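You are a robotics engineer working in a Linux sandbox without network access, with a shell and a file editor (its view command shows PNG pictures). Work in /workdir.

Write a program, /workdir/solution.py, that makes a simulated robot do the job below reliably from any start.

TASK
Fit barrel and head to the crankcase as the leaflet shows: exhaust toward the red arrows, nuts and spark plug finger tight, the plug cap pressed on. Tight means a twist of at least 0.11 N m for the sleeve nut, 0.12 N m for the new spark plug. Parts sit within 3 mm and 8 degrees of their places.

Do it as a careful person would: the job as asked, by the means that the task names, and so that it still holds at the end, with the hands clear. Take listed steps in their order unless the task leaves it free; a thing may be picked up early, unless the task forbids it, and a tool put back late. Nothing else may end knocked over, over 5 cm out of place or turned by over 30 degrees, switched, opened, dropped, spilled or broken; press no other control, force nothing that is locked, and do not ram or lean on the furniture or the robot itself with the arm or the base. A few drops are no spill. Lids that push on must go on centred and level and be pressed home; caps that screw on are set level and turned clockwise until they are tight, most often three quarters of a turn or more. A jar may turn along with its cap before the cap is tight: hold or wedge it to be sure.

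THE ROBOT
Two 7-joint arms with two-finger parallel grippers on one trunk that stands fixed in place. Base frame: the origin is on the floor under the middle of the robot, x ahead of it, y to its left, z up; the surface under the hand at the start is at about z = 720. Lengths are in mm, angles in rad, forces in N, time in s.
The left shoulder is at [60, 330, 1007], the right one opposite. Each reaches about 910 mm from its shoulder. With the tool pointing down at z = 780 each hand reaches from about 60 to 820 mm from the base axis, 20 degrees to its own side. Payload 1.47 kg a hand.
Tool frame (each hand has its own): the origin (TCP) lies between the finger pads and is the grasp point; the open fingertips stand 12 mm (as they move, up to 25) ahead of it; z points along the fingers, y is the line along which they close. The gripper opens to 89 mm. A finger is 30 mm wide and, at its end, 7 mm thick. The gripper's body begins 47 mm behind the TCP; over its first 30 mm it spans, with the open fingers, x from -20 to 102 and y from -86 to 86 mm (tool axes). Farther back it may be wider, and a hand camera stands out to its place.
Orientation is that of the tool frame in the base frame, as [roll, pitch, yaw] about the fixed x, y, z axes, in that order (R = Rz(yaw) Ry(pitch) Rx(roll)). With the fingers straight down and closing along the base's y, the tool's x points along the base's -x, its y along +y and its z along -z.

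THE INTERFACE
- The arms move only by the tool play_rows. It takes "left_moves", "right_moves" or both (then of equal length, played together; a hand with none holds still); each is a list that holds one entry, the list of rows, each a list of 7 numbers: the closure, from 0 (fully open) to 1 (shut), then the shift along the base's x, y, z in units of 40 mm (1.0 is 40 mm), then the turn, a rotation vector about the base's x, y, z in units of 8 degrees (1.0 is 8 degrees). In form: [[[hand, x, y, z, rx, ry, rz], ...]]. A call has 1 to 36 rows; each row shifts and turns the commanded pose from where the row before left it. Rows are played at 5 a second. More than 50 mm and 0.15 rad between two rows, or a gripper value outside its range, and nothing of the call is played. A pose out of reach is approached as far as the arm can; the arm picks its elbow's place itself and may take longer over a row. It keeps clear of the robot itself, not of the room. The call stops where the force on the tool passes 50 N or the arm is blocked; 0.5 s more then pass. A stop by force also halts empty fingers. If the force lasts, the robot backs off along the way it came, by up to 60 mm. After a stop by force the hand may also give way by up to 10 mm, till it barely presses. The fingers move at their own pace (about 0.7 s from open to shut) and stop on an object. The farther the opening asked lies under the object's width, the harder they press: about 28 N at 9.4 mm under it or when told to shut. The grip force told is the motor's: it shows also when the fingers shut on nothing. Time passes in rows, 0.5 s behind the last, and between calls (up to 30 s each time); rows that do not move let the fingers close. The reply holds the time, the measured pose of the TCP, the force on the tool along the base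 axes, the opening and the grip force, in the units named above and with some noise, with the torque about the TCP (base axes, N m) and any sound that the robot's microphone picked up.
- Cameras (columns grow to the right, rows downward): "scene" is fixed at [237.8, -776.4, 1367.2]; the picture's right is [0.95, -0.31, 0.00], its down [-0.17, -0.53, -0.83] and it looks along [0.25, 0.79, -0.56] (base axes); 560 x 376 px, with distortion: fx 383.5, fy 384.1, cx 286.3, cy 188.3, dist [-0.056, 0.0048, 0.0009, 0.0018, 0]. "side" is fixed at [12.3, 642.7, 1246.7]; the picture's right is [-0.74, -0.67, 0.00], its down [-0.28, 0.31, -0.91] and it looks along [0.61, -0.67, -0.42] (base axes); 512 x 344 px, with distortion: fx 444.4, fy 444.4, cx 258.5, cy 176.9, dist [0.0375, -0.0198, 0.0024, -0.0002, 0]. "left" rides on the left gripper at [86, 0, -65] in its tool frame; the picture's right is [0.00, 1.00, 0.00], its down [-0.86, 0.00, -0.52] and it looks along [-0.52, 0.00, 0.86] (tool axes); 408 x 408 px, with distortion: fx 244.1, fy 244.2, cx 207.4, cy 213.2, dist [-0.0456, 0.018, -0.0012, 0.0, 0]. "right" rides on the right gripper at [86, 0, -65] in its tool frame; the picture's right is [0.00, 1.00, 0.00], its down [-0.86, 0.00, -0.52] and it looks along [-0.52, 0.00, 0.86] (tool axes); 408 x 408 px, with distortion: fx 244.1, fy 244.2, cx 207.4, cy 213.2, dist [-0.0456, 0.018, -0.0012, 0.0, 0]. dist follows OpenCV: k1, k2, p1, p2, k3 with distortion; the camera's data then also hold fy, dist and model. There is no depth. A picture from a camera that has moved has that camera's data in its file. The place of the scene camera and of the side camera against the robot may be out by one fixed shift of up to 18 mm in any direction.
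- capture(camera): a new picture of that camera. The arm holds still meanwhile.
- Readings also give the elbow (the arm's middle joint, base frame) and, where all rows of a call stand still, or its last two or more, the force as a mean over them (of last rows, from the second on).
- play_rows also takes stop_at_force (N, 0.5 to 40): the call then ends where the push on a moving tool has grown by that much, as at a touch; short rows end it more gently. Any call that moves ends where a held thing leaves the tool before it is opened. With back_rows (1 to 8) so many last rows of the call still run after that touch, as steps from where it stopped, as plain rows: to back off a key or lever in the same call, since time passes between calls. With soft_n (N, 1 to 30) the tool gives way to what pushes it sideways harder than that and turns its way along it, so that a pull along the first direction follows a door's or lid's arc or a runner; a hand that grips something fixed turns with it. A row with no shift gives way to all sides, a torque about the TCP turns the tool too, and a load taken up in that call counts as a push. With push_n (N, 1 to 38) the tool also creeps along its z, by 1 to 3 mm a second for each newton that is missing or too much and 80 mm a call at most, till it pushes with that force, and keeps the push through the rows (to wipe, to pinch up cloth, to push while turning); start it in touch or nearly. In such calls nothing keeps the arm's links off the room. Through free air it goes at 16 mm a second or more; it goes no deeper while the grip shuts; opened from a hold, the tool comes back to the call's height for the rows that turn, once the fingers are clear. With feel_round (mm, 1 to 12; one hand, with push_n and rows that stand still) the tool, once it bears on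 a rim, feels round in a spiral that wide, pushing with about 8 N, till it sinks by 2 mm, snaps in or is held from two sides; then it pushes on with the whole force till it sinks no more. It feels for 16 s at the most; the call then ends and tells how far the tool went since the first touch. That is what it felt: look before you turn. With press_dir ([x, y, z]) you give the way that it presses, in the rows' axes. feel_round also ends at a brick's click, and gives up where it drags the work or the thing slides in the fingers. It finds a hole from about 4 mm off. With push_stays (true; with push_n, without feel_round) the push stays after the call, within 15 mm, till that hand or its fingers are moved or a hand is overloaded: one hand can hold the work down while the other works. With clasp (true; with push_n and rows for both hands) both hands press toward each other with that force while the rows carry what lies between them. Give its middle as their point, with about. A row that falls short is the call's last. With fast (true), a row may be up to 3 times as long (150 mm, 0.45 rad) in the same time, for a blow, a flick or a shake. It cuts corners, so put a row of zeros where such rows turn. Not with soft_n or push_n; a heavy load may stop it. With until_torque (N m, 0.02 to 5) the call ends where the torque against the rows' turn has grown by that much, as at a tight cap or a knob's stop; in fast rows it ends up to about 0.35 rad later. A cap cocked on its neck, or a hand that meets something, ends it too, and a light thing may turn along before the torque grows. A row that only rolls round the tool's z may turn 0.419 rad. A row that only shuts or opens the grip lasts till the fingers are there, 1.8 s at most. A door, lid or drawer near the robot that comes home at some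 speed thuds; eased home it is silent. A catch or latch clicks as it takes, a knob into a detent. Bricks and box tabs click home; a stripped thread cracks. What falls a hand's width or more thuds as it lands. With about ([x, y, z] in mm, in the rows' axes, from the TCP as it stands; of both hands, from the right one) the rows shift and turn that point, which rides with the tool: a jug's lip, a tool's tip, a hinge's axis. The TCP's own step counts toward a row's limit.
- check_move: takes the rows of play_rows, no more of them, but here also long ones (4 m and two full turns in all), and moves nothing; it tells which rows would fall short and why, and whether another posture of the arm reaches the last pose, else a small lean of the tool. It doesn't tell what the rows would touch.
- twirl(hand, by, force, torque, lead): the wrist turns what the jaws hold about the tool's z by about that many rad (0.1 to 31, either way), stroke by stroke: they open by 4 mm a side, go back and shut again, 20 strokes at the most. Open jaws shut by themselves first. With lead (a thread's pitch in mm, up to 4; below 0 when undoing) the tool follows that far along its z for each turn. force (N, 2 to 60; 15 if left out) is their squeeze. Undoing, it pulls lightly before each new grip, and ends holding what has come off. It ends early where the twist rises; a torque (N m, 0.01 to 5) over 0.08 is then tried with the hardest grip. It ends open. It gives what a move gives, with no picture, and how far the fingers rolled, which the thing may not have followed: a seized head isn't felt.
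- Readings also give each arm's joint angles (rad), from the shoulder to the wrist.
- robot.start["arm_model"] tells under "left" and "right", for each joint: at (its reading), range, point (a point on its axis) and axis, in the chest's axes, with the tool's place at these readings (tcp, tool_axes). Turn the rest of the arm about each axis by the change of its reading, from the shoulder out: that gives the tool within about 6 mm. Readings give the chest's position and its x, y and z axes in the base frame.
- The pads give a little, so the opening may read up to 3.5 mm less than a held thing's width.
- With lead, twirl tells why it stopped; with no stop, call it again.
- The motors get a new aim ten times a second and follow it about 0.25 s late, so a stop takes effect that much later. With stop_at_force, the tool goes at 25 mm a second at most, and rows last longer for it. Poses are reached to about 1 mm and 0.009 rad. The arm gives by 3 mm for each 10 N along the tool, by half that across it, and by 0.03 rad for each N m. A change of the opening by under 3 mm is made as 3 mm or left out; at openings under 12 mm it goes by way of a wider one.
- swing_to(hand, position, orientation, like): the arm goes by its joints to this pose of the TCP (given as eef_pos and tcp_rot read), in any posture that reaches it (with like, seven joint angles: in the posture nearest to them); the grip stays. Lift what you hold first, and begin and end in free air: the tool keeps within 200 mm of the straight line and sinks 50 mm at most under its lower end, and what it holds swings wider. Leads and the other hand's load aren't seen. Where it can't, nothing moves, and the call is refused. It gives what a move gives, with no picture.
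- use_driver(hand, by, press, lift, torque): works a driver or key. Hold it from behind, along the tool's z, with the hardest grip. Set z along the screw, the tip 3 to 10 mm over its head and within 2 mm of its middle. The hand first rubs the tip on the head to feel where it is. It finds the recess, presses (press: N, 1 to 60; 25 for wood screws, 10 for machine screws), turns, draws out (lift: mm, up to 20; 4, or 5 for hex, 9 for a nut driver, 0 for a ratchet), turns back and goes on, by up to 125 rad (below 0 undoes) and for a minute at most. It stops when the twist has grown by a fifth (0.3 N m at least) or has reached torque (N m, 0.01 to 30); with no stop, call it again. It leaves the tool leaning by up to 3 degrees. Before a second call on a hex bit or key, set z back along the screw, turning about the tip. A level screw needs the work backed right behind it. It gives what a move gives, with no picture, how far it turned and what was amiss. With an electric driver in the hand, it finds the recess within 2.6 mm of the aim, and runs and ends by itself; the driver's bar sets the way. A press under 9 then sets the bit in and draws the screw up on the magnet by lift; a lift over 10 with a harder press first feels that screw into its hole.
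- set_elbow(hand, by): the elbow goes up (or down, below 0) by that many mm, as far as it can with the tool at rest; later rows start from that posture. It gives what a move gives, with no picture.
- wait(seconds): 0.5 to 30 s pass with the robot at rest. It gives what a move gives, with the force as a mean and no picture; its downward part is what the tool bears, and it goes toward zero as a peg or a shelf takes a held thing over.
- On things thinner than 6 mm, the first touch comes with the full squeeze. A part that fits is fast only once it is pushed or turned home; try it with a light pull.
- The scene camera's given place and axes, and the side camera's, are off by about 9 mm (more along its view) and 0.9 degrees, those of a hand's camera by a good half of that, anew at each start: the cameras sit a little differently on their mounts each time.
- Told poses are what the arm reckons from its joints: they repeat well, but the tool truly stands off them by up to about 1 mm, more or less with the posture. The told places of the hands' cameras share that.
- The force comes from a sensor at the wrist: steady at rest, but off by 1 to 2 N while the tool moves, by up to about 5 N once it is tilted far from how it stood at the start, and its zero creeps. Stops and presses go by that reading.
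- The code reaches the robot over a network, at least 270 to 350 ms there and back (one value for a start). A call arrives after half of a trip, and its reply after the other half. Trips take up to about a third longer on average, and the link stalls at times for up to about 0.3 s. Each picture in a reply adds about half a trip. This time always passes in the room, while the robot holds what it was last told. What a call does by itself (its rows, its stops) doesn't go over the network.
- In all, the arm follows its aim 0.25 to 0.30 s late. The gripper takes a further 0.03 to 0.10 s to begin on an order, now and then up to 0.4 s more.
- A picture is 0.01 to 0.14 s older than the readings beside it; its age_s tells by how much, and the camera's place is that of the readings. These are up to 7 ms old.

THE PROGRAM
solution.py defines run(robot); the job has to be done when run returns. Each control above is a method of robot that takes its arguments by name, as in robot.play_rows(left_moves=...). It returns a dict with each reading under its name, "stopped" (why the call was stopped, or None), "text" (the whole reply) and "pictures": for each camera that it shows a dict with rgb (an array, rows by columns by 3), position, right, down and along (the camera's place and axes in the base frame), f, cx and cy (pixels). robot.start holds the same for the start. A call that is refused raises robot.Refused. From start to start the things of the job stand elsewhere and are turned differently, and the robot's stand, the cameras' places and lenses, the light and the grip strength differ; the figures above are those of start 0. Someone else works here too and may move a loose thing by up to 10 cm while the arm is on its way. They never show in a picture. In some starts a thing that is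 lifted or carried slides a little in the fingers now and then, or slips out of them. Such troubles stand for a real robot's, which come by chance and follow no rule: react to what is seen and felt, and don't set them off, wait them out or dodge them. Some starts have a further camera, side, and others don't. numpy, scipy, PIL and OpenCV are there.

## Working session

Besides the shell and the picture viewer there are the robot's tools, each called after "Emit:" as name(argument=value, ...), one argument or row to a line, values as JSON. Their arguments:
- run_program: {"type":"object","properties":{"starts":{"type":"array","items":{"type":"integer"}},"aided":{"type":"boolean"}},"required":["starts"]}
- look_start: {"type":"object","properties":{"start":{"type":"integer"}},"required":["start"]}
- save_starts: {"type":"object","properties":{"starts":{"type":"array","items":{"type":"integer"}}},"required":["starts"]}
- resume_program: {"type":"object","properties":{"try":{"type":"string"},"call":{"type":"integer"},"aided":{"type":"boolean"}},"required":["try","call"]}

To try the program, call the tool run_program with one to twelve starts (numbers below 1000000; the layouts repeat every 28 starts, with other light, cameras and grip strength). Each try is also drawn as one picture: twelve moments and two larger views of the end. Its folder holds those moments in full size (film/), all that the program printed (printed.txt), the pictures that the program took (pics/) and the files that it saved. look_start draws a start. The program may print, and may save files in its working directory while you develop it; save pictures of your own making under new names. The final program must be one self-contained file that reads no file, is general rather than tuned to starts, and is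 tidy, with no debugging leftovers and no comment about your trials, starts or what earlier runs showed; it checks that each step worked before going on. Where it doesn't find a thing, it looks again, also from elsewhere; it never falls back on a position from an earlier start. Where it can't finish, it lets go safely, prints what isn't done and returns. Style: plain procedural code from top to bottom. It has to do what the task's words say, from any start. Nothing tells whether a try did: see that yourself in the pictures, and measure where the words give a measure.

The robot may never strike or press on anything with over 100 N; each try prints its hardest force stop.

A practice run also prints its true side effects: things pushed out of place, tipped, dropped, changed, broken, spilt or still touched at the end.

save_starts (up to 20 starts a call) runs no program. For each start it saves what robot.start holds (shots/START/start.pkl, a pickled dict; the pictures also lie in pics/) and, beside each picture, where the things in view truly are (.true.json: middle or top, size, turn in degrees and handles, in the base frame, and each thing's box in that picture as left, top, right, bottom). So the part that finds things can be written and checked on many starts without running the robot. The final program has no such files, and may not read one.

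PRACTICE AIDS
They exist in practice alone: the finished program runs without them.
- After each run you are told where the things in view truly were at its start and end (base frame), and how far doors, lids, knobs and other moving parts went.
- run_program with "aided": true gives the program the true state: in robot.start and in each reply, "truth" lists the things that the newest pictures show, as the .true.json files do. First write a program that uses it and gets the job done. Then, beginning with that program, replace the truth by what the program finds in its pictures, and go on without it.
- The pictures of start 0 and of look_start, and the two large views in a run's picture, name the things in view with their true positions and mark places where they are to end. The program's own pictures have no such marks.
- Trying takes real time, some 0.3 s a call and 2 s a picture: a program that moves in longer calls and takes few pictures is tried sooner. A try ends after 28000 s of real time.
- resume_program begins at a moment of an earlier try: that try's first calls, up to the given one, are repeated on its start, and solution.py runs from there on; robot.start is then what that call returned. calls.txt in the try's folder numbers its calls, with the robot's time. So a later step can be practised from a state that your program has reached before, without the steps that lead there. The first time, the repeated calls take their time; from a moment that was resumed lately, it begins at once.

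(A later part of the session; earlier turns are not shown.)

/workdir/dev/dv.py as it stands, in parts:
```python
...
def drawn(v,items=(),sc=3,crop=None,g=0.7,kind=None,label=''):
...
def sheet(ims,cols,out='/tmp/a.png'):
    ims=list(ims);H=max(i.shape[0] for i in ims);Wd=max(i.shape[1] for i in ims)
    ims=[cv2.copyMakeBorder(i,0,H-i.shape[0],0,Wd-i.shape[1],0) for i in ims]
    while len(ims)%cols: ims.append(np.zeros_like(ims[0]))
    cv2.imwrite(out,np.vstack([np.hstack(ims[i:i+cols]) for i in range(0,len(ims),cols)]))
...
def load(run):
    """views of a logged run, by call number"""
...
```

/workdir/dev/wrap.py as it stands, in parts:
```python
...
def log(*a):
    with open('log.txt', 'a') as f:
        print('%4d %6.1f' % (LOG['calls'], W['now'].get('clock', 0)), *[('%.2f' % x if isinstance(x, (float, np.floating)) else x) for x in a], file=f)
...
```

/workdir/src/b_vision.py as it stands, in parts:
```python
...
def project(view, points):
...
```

```bash
cd /workdir && for r in 024_start0 024_start2; do ls -l --time-style=full-iso runs/$r/cp runs/$r/film.png runs/$r/log.txt| awk '{print $7,$9}' | cut -c1-8,19- | sort | tr '\n' ' '; echo; grep CHECKPOINT runs/$r/log.txt | awk '{printf "%s/%s/%s/cpu%s  ",$1,$2,$4,$NF}'; echo; done; head -5 runs/024_start0/calls.txt | cut -c1-300; cat > dev/lg.sh <<'E'
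#!/bin/bash
# lg.sh RUN FROM TO [grep -v pattern]
awk -v a=$2 -v b=$3 '$1>=a && $1<=b' /workdir/runs/$1/log.txt | grep -v 'joints allow' | grep -v -E "${4:-^$}" | sed -E 's/<(install|do_job|fetch|examine|inst|insta|instal|do_j|do_jo|do_|do|d|i|in|ins|f|fe|fet|fetc)\b//g; s/ +/ /g; s/\[ /[/g; s/ \]/]/g' | cut -c1-${W:-140}
E
chmod +x dev/lg.sh; dev/lg.sh 024_start0 860 1105
```

```text
      00:00:00 runs/024_start0/film.png 06:48:08 029.pkl 06:49:45 080.pkl 06:56:06 263.pkl 06:57:31 300.pkl 06:59:04 334.pkl 07:00:37 391.pkl 07:01:51 428.pkl 07:03:02 460.pkl 07:04:47 512.pkl 07:16:13 627.pkl 07:22:28 699.pkl 07:31:42 783.pkl 07:41:34 860.pkl 07:52:34 993.pkl 08:00:31 1103.pkl 08:00:34 runs/024_start0/log.txt 
29/52.6/survey/cpu10  80/129.6/base/cpu11  263/482.3/barrel/cpu50  300/535.8/head/cpu51  334/586.9/head/cpu51  391/674.1/washer/cpu56  428/724.6/washer/cpu56  460/769.3/washer/cpu57  512/847.2/washer/cpu61  627/1097.4/nut/cpu68  699/1262.2/nut/cpu70  783/1448.0/nut/cpu73  860/1617.0/nut/cpu75  993/1878.0/plug/cpu92  1103/2054.3/cap/cpu100  
      00:00:00 runs/024_start2/film.png 06:48:04 028.pkl 06:49:22 061.pkl 06:54:09 219.pkl 06:54:59 253.pkl 06:56:49 289.pkl 07:04:23 444.pkl 07:07:50 511.pkl 07:09:42 564.pkl 07:11:51 613.pkl 07:29:17 718.pkl 07:45:57 819.pkl 07:59:47 918.pkl 08:13:25 1041.pkl 08:26:15 1146.pkl 08:52:14 runs/024_start2/log.txt 
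28/48.9/survey/cpu8  61/106.4/base/cpu9  219/408.2/barrel/cpu46  253/462.7/head/cpu47  289/522.5/head/cpu47  444/729.5/washer/cpu48  511/821.6/washer/cpu49  564/897.5/washer/cpu51  613/968.5/washer/cpu51  718/1199.4/nut/cpu53  819/1427.0/nut/cpu56  918/1661.6/nut/cpu65  1041/1936.1/nut/cpu87  1146/2157.9/plug/cpu100  
1 3.9 s swing_to
2 8.0 s swing_to
3 9.9 s swing_to
4 10.3 s capture
5 12.5 s swing_to
 860 1617.0 look right look_at<height_on_engine
 860 1617.0 fit brass 1 [515.8 -51.7 934.2] moved [-0. 0.1 -1.2] [0. 0. 14.] score 0.81 height_on_engine
 860 1617.0 fit brass 1 [515.8 -51.7 934.2] moved [-0. 0.1 -8.2] [0. 0. 14.1] score 0.79 height_on_engine
 860 1617.0 CHECKPOINT nut cpu 75
 861 1620.6 . sw r [444.4 -437.9 1034.9] F [0.2 -0.8 0.6] T 0.01 w88.8/0 swing<swing<travel<park<go<loo 
 862 1622.8 . sw r [249.7 -561.1 1097.] F [-0.6 -0.7 0.2] T 0.01 w88.8/0 swing<swing<travel<park<go<loo 
 863 1625.2 . sw l [626.9 136.8 856.4] F [0. 0.1 0.1] T -0.01 w88.3/0 swing<travel<go<look_at<examin 
 864 1625.2 look left look_at<examine_rod
 865 1628.5 . sw l [589.4 133.8 827.] F [-0.1 0. -0.2] T -0.03 w88.3/0 swing<travel<go<look_at<examin 
 866 1628.5 look left look_at<examine_rod
 866 1628.5 fit steel 2 [645.9 71.4 745.] moved [-0.9 0.3 2.5] [2.6 -0.5 0.5] score 0.56 fit_rod<examine_rod
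 866 1628.5 fit steel 2 [646. 71.3 744.3] moved [-0.6 1.2 8.3] [2. -24.8 -1.5] score 0.56 fit_rod<examine_rod
 866 1628.5 fit steel 2 [646. 71.3 744.3] moved [-0.6 1.2 8.3] [14.6 22.6 2.5] score 0.57 fit_rod<examine_rod
 866 1628.5 fit steel 2 [650.5 69.3 762.8] moved [3.2 -5.3 -2.7] [14.4 5.1 -3.5] score 0.20 fit_rod<examine_rod
 866 1628.5 fit steel 2 [646.4 71.3 742.5] moved [0.6 -0.1 0.] [0. -0. -0.2] score 0.41 fit_rod<examine_rod
 867 1634.7 . pl l [589.3 133.9 826.9] F [-0.4 0.3 -0.1] T -0.04 w32.8/0 jaws<go<take 
 868 1636.4 . sw l [651.1 70.3 787.8] F [-0.3 0.1 -0.2] T -0.02 w32.8/0 swing<travel<go<take 
 869 1636.4 look left take
 869 1636.4 fit steel 1 [646. 71.1 742.5] moved [-0.5 -0.2 0.] [-0. 0. 0.1] score 0.63 take
 870 1638.0 . pl l [651.1 70.1 782.4] F [-0.6 -0.1 0.2] T -0.01 w32.8/0 settle<take 
 871 1639.0 . pl l [651.1 70. 782.4] F [-0.5 -0.2 0.] T 0.01 w32.8/0 settle<take 
 872 1640.0 . pl l [650.9 69.3 781.8] F [-0.6 0.1 -0.1] T -0.01 w32.8/0 settle<take 
 873 1641.3 . pl l [650.8 69.3 781.9] F [-0.5 -0. -0.1] T -0.01 w32.8/0 slide<take 
 874 1644.3 . pl l [650.3 69.5 763.6] F [-0.5 0.2 0.1] T -0.05 w32.8/0 slide<take 
 875 1645.7 . pl l [650.4 69.5 763.7] F [-0.5 0.1 0.2] T -0.02 w24.0/28 jaws<take 
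 876 1647.4 . pl l [651. 70.5 787.6] F [-0.4 0.2 -0.2] T -0.04 w24.0/28 take 
 877 1649.5 . sw l [527.2 246.1 850.4] F [-0.2 0.1 -0.3] T -0.02 w24.0/28 swing<travel<lay_down 
 878 1652.3 . sw l [395.6 141.1 793.6] F [-0.3 0.1 -0.7] T -0.04 w24.0/28 swing<travel<lay_down 
 879 1653.5 . pl l [395.9 141.3 793.7] F [-0.2 0.1 -0.5] T -0.03 w24.0/27 slide<lay_down 
 880 1657.8 . pl l [395.6 142.1 765.1] F [-0.4 0.1 -0.5] T -0.04 w24.0/28 slide<lay_down 
 881 1659.2 . pl l [395.6 142. 765.2] F [-0.4 0.1 -0.] T -0.03 w32.8/0 jaws<let_go<lay_down 
 882 1660.6 . pl l [395.2 141.8 795.5] F [-0.4 0.4 -0.4] T -0.05 w33.3/0 let_go<lay_down< 
 883 1663.9 . sw l [363.6 186.9 951.] F [-0.4 0.1 -0.1] T -0.02 w33.3/0 swing<travel<go<look_at<examin 
 884 1665.5 . sw l [372.2 148. 846.] F [-0.6 0.4 0.3] T 0.00 w32.8/0 swing<travel<go<look_at<examin 
 885 1667.2 . pl l [372.3 147.9 846.4] F [-0.5 0.3 0.3] T -0.01 w88.8/0 jaws<go<look_at<examine_rod<ex 
 886 1667.2 look left look_at<examine_rod
 887 1670.6 . sw l [249.6 561. 1097.1] F [-0.4 0.1 0.1] T -0.01 w88.8/0 swing<travel<park<go<look_at<e 
 888 1673.5 . sw r [496.3 -60.2 1126.1] F [-0.3 -0.7 0.5] T 0.01 w88.8/0 swing<travel<go<look_at<examin 
 889 1676.1 . sw r [413.2 124.3 846.] F [-0.4 -0.8 0.] T 0.01 w88.8/0 swing<travel<go<look_at<examin 
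 890 1676.1 look right look_at<examine_rod
 890 1676.1 fit steel 2 [391.4 135.6 743.2] moved [0.5 -0. 0.7] [0.8 2.6 -0.4] score 0.68 fit_rod<examine_rod
 890 1676.1 fit steel 2 [391.4 135.6 742.9] moved [0.4 0.2 6.9] [22.6 -9.1 -1.2] score 0.65 fit_rod<examine_rod
 890 1676.1 fit steel 2 [391.4 135.6 743.] moved [0.5 0.1 7.] [-22.7 11.9 -0.6] score 0.64 fit_rod<examine_rod
 890 1676.1 fit steel 2 [392.4 138.5 769.4] moved [1.7 2.2 3.9] [-3. 3.5 3.] score 0.21 fit_rod<examine_rod
 890 1676.1 fit steel 2 [391.4 135.6 742.5] moved [0. 0. 0.] [-0. 0. -0.1] score 0.58 fit_rod<examine_rod
 891 1679.4 . sw r [498. -64. 1055.] F [-0.3 -1. 0.] T 0.01 w88.8/0 swing<travel<park<go<take 
 892 1681.8 . sw r [248.6 -561.3 1096.3] F [-0.5 -1.1 -0.1] T 0.01 w88.8/0 swing<travel<park<go<take 
 893 1683.6 . pl l [249.9 560.9 1096.8] F [-0.3 0.1 0.3] T -0.02 w25.6/0 jaws<go<take 
 894 1687.5 . sw l [379. 115.1 784.6] F [-0.3 0.2 -0.5] T -0.05 w25.6/0 swing<travel<go<take 
 895 1687.5 look left take
 895 1687.5 fit steel 1 [391.1 134.9 742.5] moved [-0.4 -0.7 0.] [0. 0. 0.3] score 0.60 take
 896 1689.1 . pl l [379.1 114.4 779.8] F [-0.3 0.1 -0.1] T -0.04 w25.6/0 settle<take 
 897 1690.2 . pl l [379.1 114.1 778.9] F [-0.5 -0.1 -0.2] T -0.04 w25.6/0 settle<take 
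 898 1691.2 . pl l [379. 113.3 779.] F [-0.2 0.3 -0.3] T -0.04 w25.6/0 settle<take 
 899 1692.3 . pl l [379. 114.5 779.2] F [-0.3 0.2 -0.2] T -0.05 w25.6/0 settle<take 
 900 1693.5 . pl l [379. 114.4 779.2] F [-0.1 0.1 -0.3] T -0.06 w25.6/0 slide<take 
 901 1696.8 . pl l [378.6 114.2 761.3] F [-0.4 -0. -0.1] T -0.06 w25.6/0 slide<take 
 902 1698.2 . pl l [378.6 114.2 761.3] F [-0.5 -0. -0.1] T -0.04 w10.9/28 jaws<take 
 903 1699.6 . pl l [378.7 114.9 784.7] F [-0.5 0. -1.1] T -0.05 w10.9/28 take 
 904 1699.6 look left measure_load<put_on
 904 1699.6 fit steel 1 [390.7 135.8 765.9] moved [-0.2 0.1 -0.] [-0.2 0.1 -0.3] score 0.66 measure_load<put_on
 905 1704.0 . sw l [303.4 -73. 1016.6] F [-0.3 -0.2 -1.1] T -0.04 w10.9/28 swing<travel<put_on 
 906 1706.5 . sw l [528.8 34.6 1131.6] F [-0.6 0. -1.1] T -0.07 w10.9/27 swing<travel<put_on 
 907 1708.3 . sw l [533.1 -40.8 1011.3] F [-0.3 -0.1 -0.6] T -0.03 w10.9/28 swing<travel<put_on 
 908 1708.3 look left measure_load<put_on
 908 1708.3 fit steel 1 [542.7 -24.7 987.1] moved [-0.1 0. 0.] [-0.4 -0.3 0.] score 0.38 measure_load<put_on
 908 1708.3 fit light 1 [543.5 -24. 902.8] moved [0.7 0.7 0.] [0. 0. 0.] score 0.40 put_on
 909 1709.8 . pl l [534.5 -40.2 1000.6] F [-0.6 0.1 -0.3] T -0.07 w10.9/28 settle<put_on 
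 910 1710.9 . pl l [533.3 -39.8 1000.3] F [-0.2 0. -0.7] T -0.03 w10.9/28 settle<put_on 
 911 1711.9 . pl l [534.5 -40.1 1000.] F [-0.7 0.2 -0.7] T -0.08 w10.9/28 settle<put_on 
 912 1713.1 . pl l [534.5 -40.2 1000.3] F [-0.5 0.2 -0.6] T -0.09 w10.9/28 slide<put_on 
 913 1714.5 . pl l [534.2 -40.3 998.9] F [-0.5 0. -0.7] T -0.06 w10.9/28 slide<put_on 
 914 1716.0 . pl l [534.2 -40.3 999.] F [-0.5 0. -0.7] T -0.06 w10.9/29 slide<put_on 
 915 1717.5 . pl l [534.5 -40.3 997.7] F [-0.5 0. -0.8] T -0.05 w10.9/28 slide<put_on 
 916 1718.9 . pl l [534.5 -40.2 996.5] F [-0.6 0.1 -0.8] T -0.06 w10.9/28 slide<put_on 
 917 1720.3 . pl l [534.5 -40.2 996.5] F [-0.6 0.1 -0.8] T -0.06 w10.9/28 slide<put_on 
 918 1721.8 . pl l [534.4 -40.2 995.3] F [-0.5 0.1 -0.6] T -0.05 w10.9/28 slide<put_on 
 919 1723.2 . pl l [534.4 -40.1 994.2] F [-0.5 0. -0.6] T -0.05 w10.9/28 slide<put_on 
 920 1724.4 . pl l [534.4 -40.1 994.3] F [-0.5 0. -0.6] T -0.04 w10.9/27 slide<put_on 
 921 1725.9 . pl l [533.9 -40.8 992.7] F [-1.1 -0.6 -1.2] T -0.03 w10.9/28 slide<put_on 
 922 1727.3 . pl l [533.9 -40.8 992.7] F [-1.3 -0.8 -1.3] T -0.03 w10.9/28 slide<put_on 
 923 1728.7 . pl l [533.8 -40.8 992.7] F [-0.9 -0.2 1.9] T -0.03 w10.9/28 slide<put_on 
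 924 1730.2 . pl l [533.8 -40.8 992.7] F [-1. 0.1 4.] T -0.05 w10.9/28 slide<put_on 
 925 1732.0 . pl l [533.9 -40.8 992.7] F [-0.3 -0.2 0.1] T -0.05 w19.5/0 jaws<let_go<put_on 
 926 1733.5 . pl l [534.1 -39.8 1012.4] F [-0.2 0.1 -0.1] T -0.02 w19.5/0 let_go<put_on 
 926 1733.5 TROUBLE no free way for the left arm travel<go<screw_in
 926 1733.5 PRINT no free way for the left arm
 927 1735.5 . pl l [533.9 -40.2 1027.2] F [-0.4 0.1 -0.2] T -0.05 w19.5/0 shift<get_clear<recover 
 928 1737.0 . pl l [534.4 -40.7 1042.4] F [-0.3 0.3 0.] T -0.06 w19.5/0 shift<get_clear<recover 
 929 1738.8 . sw l [533. 144.2 1083.6] F [-0.6 0.5 0.2] T -0.03 w19.5/0 swing<travel<go<look_at<survey 
 930 1740.6 . sw l [515.1 304.7 998.] F [-0.4 0.4 0.3] T -0.01 w19.5/0 swing<travel<go<look_at<survey 
 931 1742.5 . pl l [515.2 304.8 998.1] F [-0.3 0.2 0.2] T -0.01 w88.8/0 jaws<go<look_at<survey<recover 
 932 1742.5 look left look_at<survey<recover
 933 1746.1 . sw l [649.7 73.5 977.2] F [-0.3 0.2 0.5] T -0.01 w88.8/0 swing<travel<go<look_at<survey 
 934 1746.1 look left look_at<survey<recover
 935 1749.4 . sw l [639.3 -84.1 977.9] F [-0.4 0.1 0.1] T -0.02 w88.8/0 swing<travel<go<look_at<survey 
 936 1749.4 look left look_at<survey<recover
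 937 1752.3 . sw l [440.8 -247.3 957.4] F [-0.6 0. 0.4] T 0.00 w88.8/0 swing<travel<go<look_at<survey 
 938 1752.3 look left look_at<survey<recover
 939 1755.0 . sw l [387.7 -49.1 971.8] F [-0.3 0. 0.2] T 0.00 w88.8/0 swing<travel<go<look_at<survey 
 940 1755.0 look left look_at<survey<recover
 941 1758.7 . sw l [377.5 263.7 979.4] F [-0.3 0.2 0.3] T -0.01 w88.8/0 swing<travel<go<look_at<survey 
 942 1758.7 look left look_at<survey<recover
 943 1762.2 . sw l [375.2 82.1 974.9] F [-0.2 0.5 0.3] T -0.02 w88.8/0 swing<travel<go<look_at<survey 
 944 1762.2 look left look_at<survey<recover
 945 1766.7 . sw l [249.9 561.1 1096.9] F [-0.2 0.3 0.4] T -0.01 w88.8/0 swing<travel<park<go<look_at<s 
 946 1769.4 . sw r [587.9 -336.3 997.2] F [-0.3 -0.7 0.7] T 0.00 w88.8/0 swing<travel<go<look_at<survey 
 947 1769.4 look right look_at<survey<recover
 948 1773.3 . sw r [376.2 -366.3 978.] F [-0.1 -1.1 0.8] T 0.04 w88.8/0 swing<travel<go<look_at<survey 
 949 1773.3 look right look_at<survey<recover
 950 1777.0 . sw r [606.5 -132.3 1041.6] F [-0.5 -0.9 0.8] T 0.04 w88.8/0 swing<swing<travel<go<look_at< 
 951 1779.1 . sw r [585.9 275.6 949.] F [-1. -0.8 1.4] T -0.01 w88.8/0 swing<swing<travel<go<look_at< 
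 952 1779.1 look right look_at<survey<recover
 953 1783.0 . sw r [522.5 28.3 1063.7] F [-0.5 -1. 0.9] T 0.04 w88.8/0 swing<travel<go<look_at<survey 
 954 1785.1 . sw r [495.2 -169.7 994.9] F [-0.2 -1.2 -0.1] T 0.01 w88.8/0 swing<travel<go<look_at<survey 
 955 1785.1 look right look_at<survey<recover
 956 1788.5 . sw r [503. 17.7 1074.4] F [-0.7 -1.3 0.5] T 0.03 w88.8/0 swing<travel<go<look_at<survey 
 957 1790.5 . sw r [506.2 83.3 971.8] F [-0.3 -1. 0.6] T 0.03 w88.8/0 swing<travel<go<look_at<survey 
 958 1790.5 look right look_at<survey<recover
 959 1793.1 . pl r [505.3 83.7 972.3] F [-0.4 -1. 0.7] T 0.03 w31.7/0 jaws<go<screw_in 
 960 1796.9 . sw r [555.5 -101.6 1170.1] F [-0.4 -1.1 0.1] T 0.02 w31.7/0 swing<travel<go<screw_in 
 961 1798.3 . sw r [541.2 -21.8 1022.2] F [-0.8 -1. 0.] T 0.01 w31.7/0 swing<travel<go<screw_in 
 962 1799.4 . sw r [543.1 -24.8 1003.9] F [-0.5 -1.1 0.3] T 0.00 w31.7/0 swing<travel<go<screw_in 
 963 1800.5 . pl r [541.7 -24.8 998.5] F [-0.3 -1.3 0.3] T 0.01 w31.7/0 settle<screw_in 
 964 1801.5 . pl r [542.9 -24.4 997.4] F [-0.3 -1. 0.2] T 0.00 w31.7/0 settle<screw_in 
 965 1802.5 . pl r [542.7 -24.6 997.5] F [-0.5 -1. 0.2] T 0.00 w31.7/0 settle<screw_in 
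 966 1803.8 . pl r [542.8 -24.7 997.4] F [-0.5 -1.1 0.3] T 0.00 w31.7/0 slide<screw_in 
 967 1807.4 . pl r [542.9 -24.6 973.6] F [-0. -1.1 0.3] T 0.01 w31.7/0 slide<screw_in 
 968 1811.4 . pl r [542.5 -24.5 973.2] F [-0.7 -1.2 0.7] T -0.01 w20.8/28 arc<screw_in 
 969 1815.4 . pl r [543.2 -25. 973.3] F [-0.4 -1.2 0.3] T 0.00 w30.7/0 arc<screw_in 
 970 1819.5 . pl r [542.7 -24.2 972.5] F [0. 1. 0.5] T 0.03 w20.8/28 arc<screw_in 
 971 1823.5 . pl r [543.2 -25.3 974.2] F [-0.2 -1.1 0.4] T 0.01 w30.7/0 arc<screw_in 
 972 1827.9 . pl r [542.7 -24. 973.3] F [1. 0.5 0.3] T 0.00 w20.8/28 arc<screw_in 
 973 1832.0 . pl r [542. -24.8 974.] F [-0.3 -1.3 0.1] T 0.01 w31.2/0 arc<screw_in 
 974 1836.0 . pl r [542.7 -24.1 973.3] F [-2.7 -1.5 1.3] T 0.00 w20.8/27 arc<screw_in 
 975 1840.0 . pl r [542.9 -24.9 974.6] F [-0.2 -1.2 0.1] T 0.01 w31.2/0 arc<screw_in 
 976 1844.1 . pl r [542.6 -24.4 973.6] F [-1.2 -1.3 2.3] T -0.01 w20.8/28 arc<screw_in 
 977 1848.2 . pl r [543.4 -25.1 973.] F [-0.1 -1.5 0.4] T 0.01 w31.2/0 arc<screw_in 
 978 1850.5 . pl r [542.6 -25.3 972.7] F [0. -1.9 0.3] T 0.00 w20.8/28 arc<screw_in row 7 (right hand): the torque grew by the amount asked
 979 1852.3 . pl r [542.5 -25.3 972.7] F [0.2 -1.8 0.2] T 0.02 w20.8/28 arc<screw_in 
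 980 1854.1 . pl r [542.5 -25.3 972.7] F [-0.3 -1.9 0.3] T 0.02 w20.8/27 arc<screw_in 
 981 1856.0 . pl r [542.5 -25.3 972.7] F [-0.3 -1.5 0.4] T 0.02 w20.8/28 arc<screw_in 
 982 1857.8 . pl r [542.5 -25.3 972.7] F [-0.3 -1.4 0.5] T 0.01 w20.8/28 arc<screw_in 
 983 1859.6 . pl r [542.5 -25.3 972.7] F [-0.5 -1.4 0.1] T 0.02 w20.8/28 arc<screw_in 
 984 1861.5 . pl r [542.4 -25.2 972.7] F [-0.5 -1.3 0.3] T 0.01 w20.8/28 arc<screw_in 
 985 1864.2 . pl r [542.7 -25. 972.2] F [-0.8 -2.9 0.3] T 0.06 w20.8/28 arc<screw_in row 10 (right hand): the torque grew by the amount aske
 986 1866.1 . pl r [542.7 -24.9 972.2] F [-1.8 -4.7 0.4] T 0.22 w20.8/28 arc<screw_in 
 987 1867.5 . pl r [542.4 -24.1 972.4] F [-0.6 -2.3 0.5] T 0.01 w31.2/0 jaws<screw_in 
 988 1869.0 . pl r [543. -24.6 1002.4] F [-0.3 -1.6 0.6] T 0.01 w31.2/0 screw_in 
 989 1871.8 . sw r [322. -463.6 1170.1] F [-0.2 -1.8 0.4] T 0.00 w31.2/0 swing<travel<park<go<look_at<h 
 990 1873.5 . sw r [249.4 -561.6 1097.1] F [-0.2 -1.5 0.3] T 0.01 w31.2/0 swing<travel<park<go<look_at<h 
 991 1875.8 . sw l [477.5 416.2 1048.8] F [-0.1 0.1 0.] T -0.01 w88.8/0 swing<swing<travel<go<look_at< 
 992 1878.0 . sw l [432.5 -25.2 979.6] F [-0.4 0. -0.2] T 0.00 w88.8/0 swing<swing<travel<go<look_at< 
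 993 1878.0 look left look_at<height_on_engine
 993 1878.0 fit steel 1 [542.8 -24.6 961.8] moved [-0. 0.1 -0.] [0. 0. -12.] score 0.44 height_on_engine
 993 1878.0 fit steel 1 [542.8 -24.6 966.3] moved [-0. 0.1 -2.5] [0. 0. -11.3] score 0.32 height_on_engine
 993 1878.0 CHECKPOINT plug cpu 92
 994 1882.8 . sw l [406.8 46.1 857.4] F [-0.3 0. 0.6] T -0.01 w88.8/0 swing<travel<go<look_at<examin 
 995 1883.9 . sw l [414.9 63.8 846.] F [-0.4 0.1 0.5] T 0.00 w88.8/0 swing<travel<go<look_at<examin 
 996 1883.9 look left look_at<examine_rod
 997 1886.0 . sw l [419.9 110.3 848.] F [-0.6 0.6 0.4] T -0.01 w88.8/0 swing<travel<park<go<look_at<e 
 998 1888.5 . sw l [249.6 561.4 1097.2] F [0. 0.3 0.3] T 0.00 w88.8/0 swing<travel<park<go<look_at<e 
 999 1892.0 . sw r [465.2 -337.1 1035.8] F [-0.1 -1.4 0.6] T 0.01 w31.2/0 swing<swing<travel<go<look_at< 
1000 1894.7 . sw r [409. 21.4 937.3] F [0. -1.6 0.5] T 0.01 w31.2/0 swing<swing<travel<go<look_at< 
1001 1896.7 . sw r [432.7 20.6 845.5] F [-0.2 -1.7 0.8] T 0.01 w31.2/0 swing<travel<go<look_at<examin 
1002 1898.5 . pl r [432.8 20.5 845.4] F [-0.2 -1.8 0.8] T 0.01 w88.8/0 jaws<go<look_at<examine_rod<ex 
1003 1898.5 look right look_at<examine_rod
1003 1898.5 fit red 2 [419.1 40.5 743.8] moved [-2.4 -0.6 1.8] [9.9 2.5 0.3] score 0.79 fit_rod<examine_rod
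1003 1898.5 fit red 2 [419.1 40.5 743.6] moved [-2.7 -0.5 7.6] [16.5 -21.7 -1.8] score 0.80 fit_rod<examine_rod
1003 1898.5 fit red 2 [419.2 40.7 744.2] moved [-2.6 -0.3 8.2] [-26.4 16.9 -4.4] score 0.81 fit_rod<examine_rod
1003 1898.5 fit red 2 [424.1 38.8 760.3] moved [3.3 -2.5 2.3] [4.3 4.5 -8.] score 0.21 fit_rod<examine_rod
1003 1898.5 fit red 2 [418.9 40.3 742.] moved [-0.3 -0.1 0.] [0. 0. 2.4] score 0.39 fit_rod<examine_rod
1004 1901.5 . sw r [395. -28.8 1011.7] F [-0.2 -2.2 0.4] T 0.01 w88.8/0 swing<travel<park<go<take 
1005 1904.9 . sw r [251. -560.7 1097.4] F [-0.3 -1.9 0.4] T 0.01 w88.8/0 swing<travel<park<go<take 
1006 1906.6 . pl l [250. 560.7 1097.1] F [-0.2 0.2 0.5] T 0.00 w33.9/0 jaws<go<take 
1007 1909.8 . sw l [479.8 406.9 956.2] F [-0.1 0.2 0.2] T -0.01 w33.9/0 swing<swing<travel<go<take 
1008 1913.0 . sw l [405. 35.8 785.1] F [0. 0.4 0.] T -0.05 w33.9/0 swing<swing<travel<go<take 
1009 1913.0 look left take
1009 1913.0 fit red 1 [418.9 40.7 742.] moved [0.1 0.4 0.] [-0. -0. -2.4] score 0.81 take
1010 1914.4 . pl l [403.6 36.4 779.2] F [-0.4 0.2 0.1] T -0.04 w33.9/0 settle<take 
1011 1915.5 . pl l [405. 35.9 779.3] F [-0.1 0.1 0.2] T -0.03 w33.9/0 settle<take 
1012 1916.5 . pl l [404.8 35.9 779.2] F [0. 0. -0.1] T -0.01 w33.9/0 settle<take 
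1013 1917.7 . pl l [404.8 35.9 779.2] F [-0.2 0. 0.1] T -0.04 w33.9/0 slide<take 
1014 1920.9 . pl l [405. 36.1 761.2] F [-0.3 0.3 0.] T -0.08 w33.9/0 slide<take 
1015 1922.6 . pl l [404.9 36.2 761.2] F [-0.4 0.3 0.] T -0.06 w19.5/28 jaws<take 
1016 1924.0 . pl l [403.8 36.4 785.] F [-0.5 0.1 -0.2] T -0.04 w19.5/28 take 
1017 1924.0 look left measure_load<put_on
1017 1924.0 fit red 1 [417.8 40.6 765.8] moved [-0.1 0.1 -0.] [0. -0.1 0.] score 0.49 measure_load<put_on
1018 1928.8 . sw l [362.9 73.5 1097.] F [-0.1 0.1 -0.2] T -0.03 w19.5/28 swing<travel<put_on 
1019 1931.9 . sw l [529.3 -38.7 1050.2] F [-0.3 0.1 0.3] T -0.03 w19.5/28 swing<travel<put_on 
1020 1931.9 look left measure_load<put_on
1020 1931.9 fit red 1 [542.9 -25.1 1035.6] moved [0. 0. 0.1] [0. -0.1 0.] score 0.51 measure_load<put_on
1020 1931.9 fit light 1 [543.9 -24.1 902.8] moved [1.2 0.6 0.] [0. 0. 0.] score 0.42 put_on
1021 1933.4 . pl l [529.7 -37.2 1038.] F [-0.2 0.2 -0.1] T -0.04 w19.5/28 settle<put_on 
1022 1934.4 . pl l [530.6 -38.2 1037.9] F [-0.1 0.2 -0.3] T -0.03 w19.5/28 settle<put_on 
1023 1935.5 . pl l [530.5 -38. 1037.8] F [-0.4 0.4 0.1] T -0.07 w19.5/28 settle<put_on 
1024 1936.7 . pl l [530.5 -38.1 1037.9] F [-0.3 0.1 -0.] T -0.02 w19.5/28 slide<put_on 
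1025 1938.1 . pl l [530.5 -38.1 1037.9] F [-0.3 0.1 -0.] T -0.01 w19.5/28 slide<put_on 
1026 1939.6 . pl l [530.5 -38.1 1036.9] F [-0.3 0.1 0.1] T -0.05 w19.5/27 slide<put_on 
1027 1941.0 . pl l [530.7 -38.1 1036.1] F [-0.3 0.1 0.] T -0.06 w19.5/28 slide<put_on 
1028 1942.4 . pl l [530.5 -38.1 1034.7] F [-0.2 0.1 0.] T -0.04 w19.5/28 slide<put_on 
1029 1943.9 . pl l [530.5 -38.1 1034.7] F [-0.1 0.1 0.1] T -0.01 w19.5/28 slide<put_on 
1030 1945.3 . pl l [530.7 -37.8 1033.8] F [0.1 0.2 -0.1] T 0.00 w19.5/28 slide<put_on 
1031 1946.7 . pl l [530.8 -37.9 1032.5] F [0.1 0.1 -0.1] T -0.02 w19.5/28 slide<put_on 
1032 1948.1 . pl l [530.4 -38. 1031.7] F [0. -0. -0.2] T -0.02 w19.5/28 slide<put_on 
1033 1949.4 . pl l [530.4 -38. 1031.8] F [0. 0. -0.2] T 0.00 w19.5/28 slide<put_on 
1034 1950.8 . pl l [530.5 -38.1 1030.6] F [0.1 0. -0.1] T 0.00 w19.5/28 slide<put_on 
1035 1952.2 . pl l [530.5 -38.1 1028.8] F [0.1 -0. -0.1] T 0.02 w19.5/28 slide<put_on 
1036 1953.7 . pl l [530.5 -38.1 1027.8] F [0.1 -0.1 -0.] T 0.00 w19.5/28 slide<put_on 
1037 1955.2 . pl l [530.4 -38.2 1025.9] F [-0.2 0.1 0.2] T 0.00 w19.5/28 slide<put_on 
1038 1956.6 . pl l [530.1 -38. 1025.2] F [-1. 0. 1.9] T 0.00 w19.5/28 slide<put_on 
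1039 1958.0 . pl l [530.2 -38. 1023.9] F [-2.8 -0. 1.1] T 0.02 w19.5/27 slide<put_on 
1040 1959.4 . pl l [530.2 -37.9 1021.8] F [-0.9 -0.4 0.2] T 0.00 w19.5/28 slide<put_on 
1041 1960.9 . pl l [529.8 -38. 1019.6] F [-0.4 0. -0.1] T -0.05 w19.5/28 slide<put_on 
1042 1962.3 . pl l [530. -37.8 1018.6] F [-0.4 0.1 -0.] T -0.05 w19.5/28 slide<put_on 
1043 1963.8 . pl l [530.1 -38. 1016.6] F [-0.5 0. -0.1] T -0.04 w19.5/28 slide<put_on 
1044 1965.2 . pl l [530. -37.9 1015.5] F [-0.4 -0.1 -0.2] T -0.04 w19.5/28 slide<put_on 
1045 1966.6 . pl l [530. -37.8 1013.6] F [-0.4 -0. 0.] T -0.05 w19.5/28 slide<put_on 
1046 1968.0 . pl l [530. -37.8 1012.8] F [-0.3 -0. 0.] T -0.03 w19.5/28 slide<put_on 
1047 1969.5 . pl l [529.9 -37.8 1010.8] F [-0.2 0. 0.] T -0.01 w19.5/28 slide<put_on 
1048 1970.9 . pl l [530. -37.9 1009.9] F [-0.2 0.1 -0.] T -0.02 w19.5/28 slide<put_on 
1049 1972.3 . pl l [530. -37.8 1007.7] F [-0.1 0.1 -0.1] T -0.02 w19.5/28 slide<put_on 
1050 1973.8 . pl l [529.9 -38. 1006.8] F [-0.5 0.2 -0.2] T -0.02 w19.5/28 slide<put_on 
1051 1975.2 . pl l [529.8 -37.9 1005.4] F [-0.6 0.3 1.6] T -0.02 w19.5/28 slide<put_on 
1052 1976.7 . pl l [529.8 -37.7 1005.4] F [-0.7 -0.3 4.] T -0.04 w19.5/28 slide<put_on 
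1053 1978.1 . pl l [529.8 -37.9 1005.3] F [-0.9 0.5 5.6] T -0.02 w19.5/28 slide<put_on 
1054 1979.6 . pl l [529.8 -38.2 1005.2] F [-1.8 1.1 8.4] T -0.01 w19.5/28 slide<put_on 
1055 1981.0 . pl l [529.8 -38. 1005.2] F [-2.3 0.6 9.9] T -0.01 w19.5/28 slide<put_on 
1056 1982.5 . pl l [529.8 -38.1 1005.1] F [-3.1 0.9 12.6] T 0.02 w19.5/28 slide<put_on 
1057 1983.9 . pl l [529.6 -37.9 1005.] F [-1.9 0.3 13.5] T -0.03 w19.5/28 slide<put_on 
1058 1985.3 . pl l [529.6 -38.3 1004.9] F [-1.9 1.1 14.9] T -0.04 w19.5/28 slide<put_on 
1059 1986.8 . pl l [529.3 -38.1 1004.1] F [-2.5 0.7 16.1] T 0.02 w19.5/28 slide<put_on 
1060 1988.2 . pl l [529.3 -38.2 1004.] F [-2.9 1. 19.2] T 0.05 w19.5/28 slide<put_on 
1061 1989.7 . pl l [529.4 -38.2 1004.] F [-3.4 1.3 20.8] T 0.04 w19.5/28 slide<put_on 
1062 1991.1 . pl l [529.3 -38.2 1003.9] F [-1.7 0.7 22.] T 0.05 w19.5/28 slide<put_on 
1063 1992.5 . pl l [529.3 -38.2 1003.8] F [-2.4 1.2 24.8] T 0.00 w19.5/28 slide<put_on 
1064 1993.9 . pl l [529.3 -38.2 1003.8] F [-3. 1.7 26.4] T -0.03 w19.5/28 slide<put_on 
1065 1995.4 . pl l [529.4 -38.2 1003.6] F [-1.5 1.2 28.9] T -0.04 w19.5/28 slide<put_on 
1066 1996.8 . pl l [529.4 -38.1 1003.4] F [-1.9 1.5 30.4] T -0.06 w20.0/28 slide<put_on 
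1067 1998.2 . pl l [529. -38.4 995.] F [0.9 -0.9 21.] T -0.17 w19.5/28 slide<put_on 
1068 2000.1 . pl l [529. -38.5 995.] F [-0.1 0.1 0.1] T -0.05 w28.8/0 jaws<let_go<put_on 
1069 2001.9 . pl l [526.3 -36.5 1031.3] F [-0.2 0. 0.1] T -0.03 w28.8/0 let_go<put_on 
1069 2001.9 TROUBLE the left hand did not get where it was sent (None) let_go<put_on
1069 2001.9 PRINT the left hand did not get where it was sent (None)
1070 2003.4 . sw l [496.7 -30.5 1045.8] F [0.1 0. 0.3] T 0.01 w28.8/0 swing<travel<go<look_at<survey 
1071 2005.3 . sw l [485.1 274.3 972.8] F [-0.2 0. 0.6] T -0.01 w28.8/0 swing<travel<go<look_at<survey 
1072 2007.0 . pl l [485.4 274.3 972.6] F [-0.3 0.1 0.5] T 0.00 w88.3/0 jaws<go<look_at<survey<recover 
1073 2007.0 look left look_at<survey<recover
1074 2009.2 . sw l [595.1 82.8 961.7] F [-0.7 -0.6 0.4] T 0.03 w88.3/0 swing<travel<go<look_at<survey 
1075 2009.2 look left look_at<survey<recover
1076 2011.6 . sw l [630.4 25.4 1035.9] F [-0.4 0.3 0.6] T -0.02 w88.3/0 swing<travel<go<look_at<survey 
1077 2013.9 . sw l [643.5 -76.4 971.5] F [-0.4 -0.1 0.1] T 0.00 w88.3/0 swing<travel<go<look_at<survey 
1078 2013.9 look left look_at<survey<recover
1079 2017.3 . sw l [476.1 -279.4 957.5] F [-0.3 0.1 0.2] T -0.01 w88.3/0 swing<travel<go<look_at<survey 
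1080 2017.3 look left look_at<survey<recover
1081 2020.0 . sw l [398. -36. 974.7] F [-0.2 -0.1 0.2] T 0.00 w88.3/0 swing<travel<go<look_at<survey 
1082 2020.0 look left look_at<survey<recover
1083 2022.4 . sw l [359. 260.4 994.4] F [0. 0.3 0.2] T -0.01 w88.3/0 swing<travel<go<look_at<survey 
1084 2022.4 look left look_at<survey<recover
1085 2024.7 . sw l [380. 101.7 975.6] F [-0.5 -0.2 0.4] T -0.02 w88.3/0 swing<travel<go<look_at<survey 
1086 2024.7 look left look_at<survey<recover
1087 2028.1 . sw l [249.8 560.5 1097.4] F [0.1 0.2 0.4] T -0.01 w88.3/0 swing<travel<park<go<look_at<s 
1088 2030.7 . sw r [597.5 -362.5 970.4] F [-0.2 -1.5 1.] T 0.07 w88.8/0 swing<travel<go<look_at<survey 
1089 2030.7 look right look_at<survey<recover
1090 2034.0 . sw r [363.1 -394.4 995.6] F [-0.2 -1.3 0.9] T 0.02 w88.8/0 swing<travel<go<look_at<survey 
1091 2034.0 look right look_at<survey<recover
1092 2037.3 . sw r [589.2 -162.2 1033.9] F [-0.1 -1.3 0.9] T 0.06 w88.8/0 swing<swing<travel<go<look_at< 
1093 2039.2 . sw r [547.1 256.5 956.7] F [-0.3 -0.8 1.5] T 0.06 w88.8/0 swing<swing<travel<go<look_at< 
1094 2039.2 look right look_at<survey<recover
1095 2042.7 . sw r [546.4 -149.6 1017.4] F [-0.1 -0.9 1.3] T 0.04 w88.8/0 swing<travel<go<look_at<survey 
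1096 2044.0 . sw r [510.1 -146.4 973.6] F [-0.2 -1.3 1.1] T 0.07 w88.8/0 swing<travel<go<look_at<survey 
1097 2044.0 look right look_at<survey<recover
1098 2047.3 . sw r [484.5 -18.7 1081.6] F [-0.3 -1.2 1.2] T 0.05 w88.8/0 swing<travel<go<look_at<survey 
1099 2048.8 . sw r [506.6 81.4 970.1] F [-0.4 -1.1 1.1] T 0.05 w88.8/0 swing<travel<go<look_at<survey 
1100 2048.8 look right look_at<survey<recover
1101 2051.4 . sw r [405.5 -1. 1109.4] F [0. -1.3 1.8] T 0.11 w88.8/0 swing<travel<go<look_at<height 
1102 2054.3 . sw r [433.6 -24.2 1004.] F [-0.1 -1. 2.6] T 0.13 w88.8/0 swing<travel<go<look_at<height 
1103 2054.3 look right look_at<height_on_engine
1103 2054.3 fit red 1 [542.9 -24.5 988.8] moved [0.1 0.2 2.8] [0. 0. 0.] score 0.74 height_on_engine
1103 2054.3 fit red 1 [542.9 -24.5 988.9] moved [0.1 0.2 -4.1] [0. 0. 0.] score 0.79 height_on_engine
1103 2054.3 CHECKPOINT cap cpu 100
1104 2057.0 . sw r [458.6 -432. 1059.1] F [0.5 -1.2 1.3] T 0.02 w88.8/0 swing<swing<travel<park 
1105 2059.1 . sw r [249.4 -560.6 1097.6] F [-0.1 -1.2 1.3] T 0.02 w88.8/0 swing<swing<travel<park 
```

```bash
cd /workdir && for r in 024_start0 024_start2; do grep SOUND runs/$r/log.txt | sed -E 's/"(left|right) joints allow[^]]*\]//' | grep -v 'SOUND {} \[\]' | cut -c1-220 | head -20; done; ls runs/024_start0/pics | tail -3; ls runs/024_start0/film; W=100 dev/lg.sh 024_start2 1146 1400 | grep -v -E 'settle|swing' | awk '/slide/{n++; if(n%4)next} {print}' | head -70
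```

```text
 603 1034.5 SOUND {, 'stopped in row 11 (right hand)': 'the torque grew by the amount asked; the commanded pose is now the measured one'} []
 620 1085.3 SOUND {, 'stopped in row 6 (right hand)': 'the torque grew by the amount asked; the commanded pose is now the measured one'} []
 690 1246.0 SOUND {, 'stopped in row 5 (right hand)': 'the torque grew by the amount asked; the commanded pose is now the measured one'} []
 776 1437.6 SOUND {, 'stopped in row 8 (left hand)': 'the torque grew by the amount asked; the commanded pose is now the measured one'} []
 835 1549.5 SOUND {, 'stopped in row 12 (right hand)': 'the torque grew by the amount asked; the commanded pose is now the measured one'} []
 978 1850.5 SOUND {, 'stopped in row 7 (right hand)': 'the torque grew by the amount asked; the commanded pose is now the measured one'} []
 985 1864.2 SOUND {, 'stopped in row 10 (right hand)': 'the torque grew by the amount asked; the commanded pose is now the measured one'} []
1059 1986.8 SOUND {, 'heard': 'snap'} ['heard: snap']
 657 1041.4 SOUND {, 'stopped in row 11 (right hand)': 'the torque grew by the amount asked; the commanded pose is now the measured one'} []
 668 1070.5 SOUND {, 'stopped in row 4 (right hand)': 'the torque grew by the amount asked; the commanded pose is now the measured one'} []
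 685 1125.4 SOUND {, 'stopped in row 7 (right hand)': 'the torque grew by the amount asked; the commanded pose is now the measured one'} []
 704 1174.4 SOUND {, 'stopped in row 4 (right hand)': 'the torque grew by the amount asked; the commanded pose is now the measured one'} []
 711 1188.4 SOUND {, 'stopped in row 7 (right hand)': 'the torque grew by the amount asked; the commanded pose is now the measured one'} []
 765 1286.5 SOUND {, 'stopped in row 2 (left hand)': 'the torque grew by the amount asked; the commanded pose is now the measured one'} []
 778 1325.4 SOUND {, 'stopped in row 6 (left hand)': 'the torque grew by the amount asked; the commanded pose is now the measured one'} []
 795 1380.0 SOUND {, 'stopped in row 7 (left hand)': 'the torque grew by the amount asked; the commanded pose is now the measured one'} []
 804 1400.8 SOUND {, 'stopped in row 6 (left hand)': 'the torque grew by the amount asked; the commanded pose is now the measured one'} []
 811 1414.1 SOUND {, 'stopped in row 6 (left hand)': 'the torque grew by the amount asked; the commanded pose is now the measured one'} []
 909 1644.6 SOUND {, 'stopped in row 4 (right hand)': 'the torque grew by the amount asked; the commanded pose is now the measured one'} []
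1013 1862.3 SOUND {, 'stopped in row 5 (left hand)': 'the torque grew by the amount asked; the commanded pose is now the measured one'} []
1024 1891.3 SOUND {, 'stopped in row 4 (left hand)': 'the torque grew by the amount asked; the commanded pose is now the measured one'} []
1121 2098.1 SOUND {, 'stopped in row 4 (right hand)': 'the torque grew by the amount asked; the commanded pose is now the measured one'} []
1130 2119.4 SOUND {, 'stopped in row 4 (right hand)': 'the torque grew by the amount asked; the commanded pose is now the measured one'} []
1481 2638.7 SOUND {, 'heard': 'thud'} ['heard: thud']
975_left.png
999_left.json
999_left.png
00_0s.png
01_49s.png
02_99s.png
03_199s.png
04_320s.png
05_493s.png
06_674s.png
07_833s.png
08_1031s.png
09_1415s.png
10_1746s.png
11_2059s.png
1146 2157.9 look left look_at<height_on_engine
1146 2157.9 fit steel 1 [494. 25.3 962.9] moved [-0. -0.2 1.1] [0. 0. -11.6] score 0.40 height_on_en
1146 2157.9 fit steel 1 [494. 25.3 969.3] moved [0. -0.2 0.5] [0. 0. 1.3] score 0.22 height_on_engin
1146 2157.9 CHECKPOINT plug cpu 100
1148 2161.2 look left look_at<examine_rod
1150 2164.9 look left look_at<examine_rod
1150 2164.9 fit red 2 [358.5 -200.2 742.] moved [1.7 3.2 0.] [-4.3 -7.7 -0.6] score 0.77 fit_rod<exa
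1150 2164.9 fit red 2 [358.5 -200.2 741.9] moved [1.5 3.4 5.9] [-26.1 4. -2.5] score 0.77 fit_rod<ex
1150 2164.9 fit red 2 [358.5 -200.3 741.9] moved [1.4 3.4 5.9] [25. -5.2 -2.3] score 0.79 fit_rod<ex
1150 2164.9 fit red 2 [356.6 -199.6 759.2] moved [0.4 3.2 1.2] [-4.3 -0.6 -1.7] score 0.22 fit_rod<e
1150 2164.9 fit red 2 [358.5 -200.2 742.] moved [-0.1 0. 0.] [-0. -0. 0.] score 0.79 fit_rod<examine
1151 2167.5 . pl l [335.4 -190.6 844.8] F [-0.5 0.8 0.1] T -0.06 w33.7/0 jaws<go<take 
1154 2172.7 look left take
1154 2172.7 fit red 1 [359.1 -199.8 742.] moved [0.6 0.4 0.] [0. 0. -0.4] score 0.76 take
1159 2181.6 . pl l [365.4 -187.4 761.3] F [-1.1 0.9 0.5] T 0.03 w19.6/28 jaws<take 
1160 2183.5 . pl l [365.7 -188.3 785.4] F [-0.6 1. 0.] T 0.02 w19.6/28 take 
1161 2183.5 look left measure_load<put_on
1161 2183.5 fit red 1 [359. -200.2 766.1] moved [0.1 0.3 0.] [0. -0. -0.] score 0.47 measure_load<pu
1164 2189.5 look left measure_load<put_on
1164 2189.5 fit red 1 [493.6 25. 1034.6] moved [0.1 -0.1 -0.] [0.1 -0.2 0.] score 0.65 measure_load<
1164 2189.5 fit light 1 [494.6 25.4 902.8] moved [0.6 -0. 0.] [0. 0. 0.] score 0.21 put_on
1180 2209.8 . pl l [488.6 8. 1036.8] F [-0. 0.8 -0.1] T -0.10 w19.6/27 slide<put_on 
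1184 2215.9 . pl l [488.7 7.7 1034.] F [0.2 1. 1.] T -0.06 w19.6/28 slide<put_on 
1186 2218.5 . pl l [488.5 7.7 1036.5] F [0. 0.8 0.] T -0.10 w19.6/28 shift<put_on 
1195 2229.9 . pl l [490.1 6.3 1036.5] F [0. 0.8 -0.1] T -0.07 w19.6/28 slide<put_on 
1199 2236.0 . pl l [490.1 6.3 1033.7] F [0.1 1. 1.2] T -0.09 w19.6/28 slide<put_on 
1201 2238.5 . pl l [490. 6.4 1036.6] F [-0.3 1. -0.1] T -0.14 w19.6/28 shift<put_on 
1205 2244.1 . pl l [487.9 7. 1036.7] F [-0. 0.6 0.4] T -0.08 w19.6/28 slide<put_on 
1209 2250.0 . pl l [487.9 7. 1033.8] F [-0.1 0.9 1.9] T -0.11 w19.6/28 slide<put_on 
1211 2252.6 . pl l [487.6 7.1 1036.9] F [0. 1.1 0.] T -0.10 w19.6/28 shift<put_on 
1219 2262.6 . pl l [489.9 8.2 1035.2] F [0.2 0.7 -0.1] T -0.07 w19.6/28 slide<put_on 
1223 2268.5 . pl l [489.8 8.1 1033.7] F [-0. 0.8 3.] T -0.09 w19.6/28 slide<put_on 
1224 2269.6 . pl l [489.7 8.3 1036.6] F [-0.1 0.8 0.] T -0.11 w19.6/28 shift<put_on 
1230 2277.6 . pl l [488.4 5.8 1035.9] F [-0.3 1. 0.] T -0.14 w19.6/28 slide<put_on 
1234 2283.7 . pl l [488.4 5.5 1033.6] F [-0.5 0.9 3.] T -0.11 w19.6/28 slide<put_on 
1235 2284.7 . pl l [488.2 5.5 1036.8] F [-0.1 1. -0.1] T -0.11 w19.6/28 shift<put_on 
1240 2291.7 . pl l [488.7 7.7 1036.1] F [-0.1 0.9 0.1] T -0.10 w19.6/28 slide<put_on 
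1244 2297.8 . pl l [488.6 7.9 1033.6] F [0.1 1. 2.8] T -0.10 w19.6/27 slide<put_on 
1245 2298.9 . pl l [488.3 7.8 1037.] F [-0.1 1. 0.3] T -0.11 w19.6/28 shift<put_on 
1252 2308.1 . pl l [489.4 5.8 1035.3] F [-0.1 1.1 0.1] T -0.11 w19.6/28 slide<put_on 
1256 2313.8 . pl l [489.2 5.7 1037.8] F [-0.1 0.9 -0.1] T -0.10 w19.6/28 shift<put_on 
1257 2313.8 look left measure_load<put_on
1257 2313.8 fit red 1 [493.8 24.3 1023.6] moved [-0.3 0.1 -0.4] [0. 0.1 -0.] score 0.20 measure_load
1257 2313.8 fit light 1 [494.4 24.9 902.8] moved [0.4 -0.6 0.] [0. 0. 0.] score 0.25 put_on
1266 2324.9 . pl l [490.9 8.6 1037.5] F [-0. 0.8 0.2] T -0.09 w19.6/28 slide<put_on 
1270 2330.9 . pl l [490.9 8.7 1034.6] F [-0. 0.9 0.3] T -0.09 w19.6/27 slide<put_on 
1273 2334.9 . pl l [490.9 8.4 1036.6] F [0.3 1. -0.1] T -0.07 w19.6/28 shift<put_on 
1278 2341.2 . pl l [487.1 5.8 1037.5] F [0.1 0.7 0.1] T -0.07 w19.6/27 slide<put_on 
1282 2347.1 . pl l [487.1 6. 1034.1] F [0.2 0.9 1.1] T -0.08 w19.6/28 slide<put_on 
1284 2349.8 . pl l [487.2 6.6 1037.6] F [-0.1 1.4 -0.2] T -0.13 w19.6/28 shift<put_on 
1288 2355.2 . pl l [489.2 8.6 1036.4] F [0.2 0.9 0.] T -0.07 w19.6/28 slide<put_on 
1292 2361.4 . pl l [489.3 8.6 1033.9] F [-0.2 1.1 2.4] T -0.12 w19.6/28 slide<put_on 
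1294 2364.0 . pl l [489.2 8.7 1036.5] F [-0.1 1.2 -0.1] T -0.12 w19.6/28 shift<put_on 
1299 2370.5 . pl l [489. 4.6 1035.4] F [0. 1.1 0.] T -0.12 w19.6/28 slide<put_on 
1303 2376.6 . pl l [488.9 5. 1033.8] F [0. 1. 2.8] T -0.10 w19.6/28 slide<put_on 
1304 2377.7 . pl l [488.8 4.8 1036.7] F [0.2 1.1 -0.1] T -0.08 w19.6/28 shift<put_on 
1311 2386.8 . pl l [487.2 8.5 1034.9] F [-0.1 1. 0.3] T -0.12 w19.6/28 slide<put_on 
1315 2392.4 . pl l [487.1 8.5 1037.5] F [0.1 0.8 0.] T -0.08 w19.6/28 shift<put_on 
1320 2398.2 . pl l [491.2 5.7 1037.6] F [-0. 0.8 0.3] T -0.09 w19.6/28 slide<put_on 
1324 2404.2 . pl l [491.1 5.6 1034.7] F [-0. 0.8 0.3] T -0.09 w19.6/28 slide<put_on 
1328 2409.9 . pl l [491. 5.6 1036.8] F [0. 0.8 0.2] T -0.09 w19.6/28 shift<put_on 
1330 2412.3 . pl l [491.9 7.1 1037.4] F [0. 1. 0.1] T -0.11 w19.6/28 slide<put_on 
1334 2418.2 . pl l [492.1 6.9 1034.2] F [0.2 0.9 0.1] T -0.06 w19.6/28 slide<put_on 
1338 2423.9 . pl l [492.2 6.8 1036.5] F [-0.1 0.8 0.] T -0.11 w19.6/28 shift<put_on 
1339 2423.9 look left measure_load<put_on
1339 2423.9 fit red 1 [496.9 25.4 1024.1] moved [-0.3 -0. 1.2] [-0.1 0.1 -0.] score 0.09 measure_loa
1339 2423.9 fit light 1 [494.5 25. 902.8] moved [0.5 -0.5 0.] [0. 0. 0.] score 0.16 put_on
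1344 2430.2 . pl l [486.5 7.2 1037.9] F [0. 1. -0.1] T -0.09 w19.6/28 slide<put_on 
1348 2436.2 . pl l [486.3 7.4 1034.7] F [0.3 0.9 0.1] T -0.07 w19.6/28 slide<put_on 
1351 2440.4 . pl l [486.1 7.3 1037.2] F [0.2 0.7 0.2] T -0.06 w19.6/28 shift<put_on 
```

```bash
cd /workdir && cat > /tmp/v.py <<'E'
exec(open('/workdir/dev/dv.py').read())
V=load('024_start2')
ims=[]
for c,p in ((1148,[358.5,-200.2,742]),(1150,[358.5,-200.2,742]),(1154,[358.5,-200.2,742]),(1161,[359,-200,766]),(1164,[493.6,25,1030])):
    u,w=project(V[c],np.array(p,float));ims.append(drawn(V[c],sc=2.5,crop=(80,u,w),label=str(c)))
V=load('024_start0')
for c,p in ((996,[419,40,742]),(1003,[419,40,742]),(1009,[419,40,742]),(1020,[543,-25,1030]),(1103,[543,-25,975])):
    u,w=project(V[c],np.array(p,float));ims.append(drawn(V[c],sc=2.5,crop=(80,u,w),label=str(c)))
sheet(ims,5)
E
python /tmp/v.py
```

```text
(no output)
```

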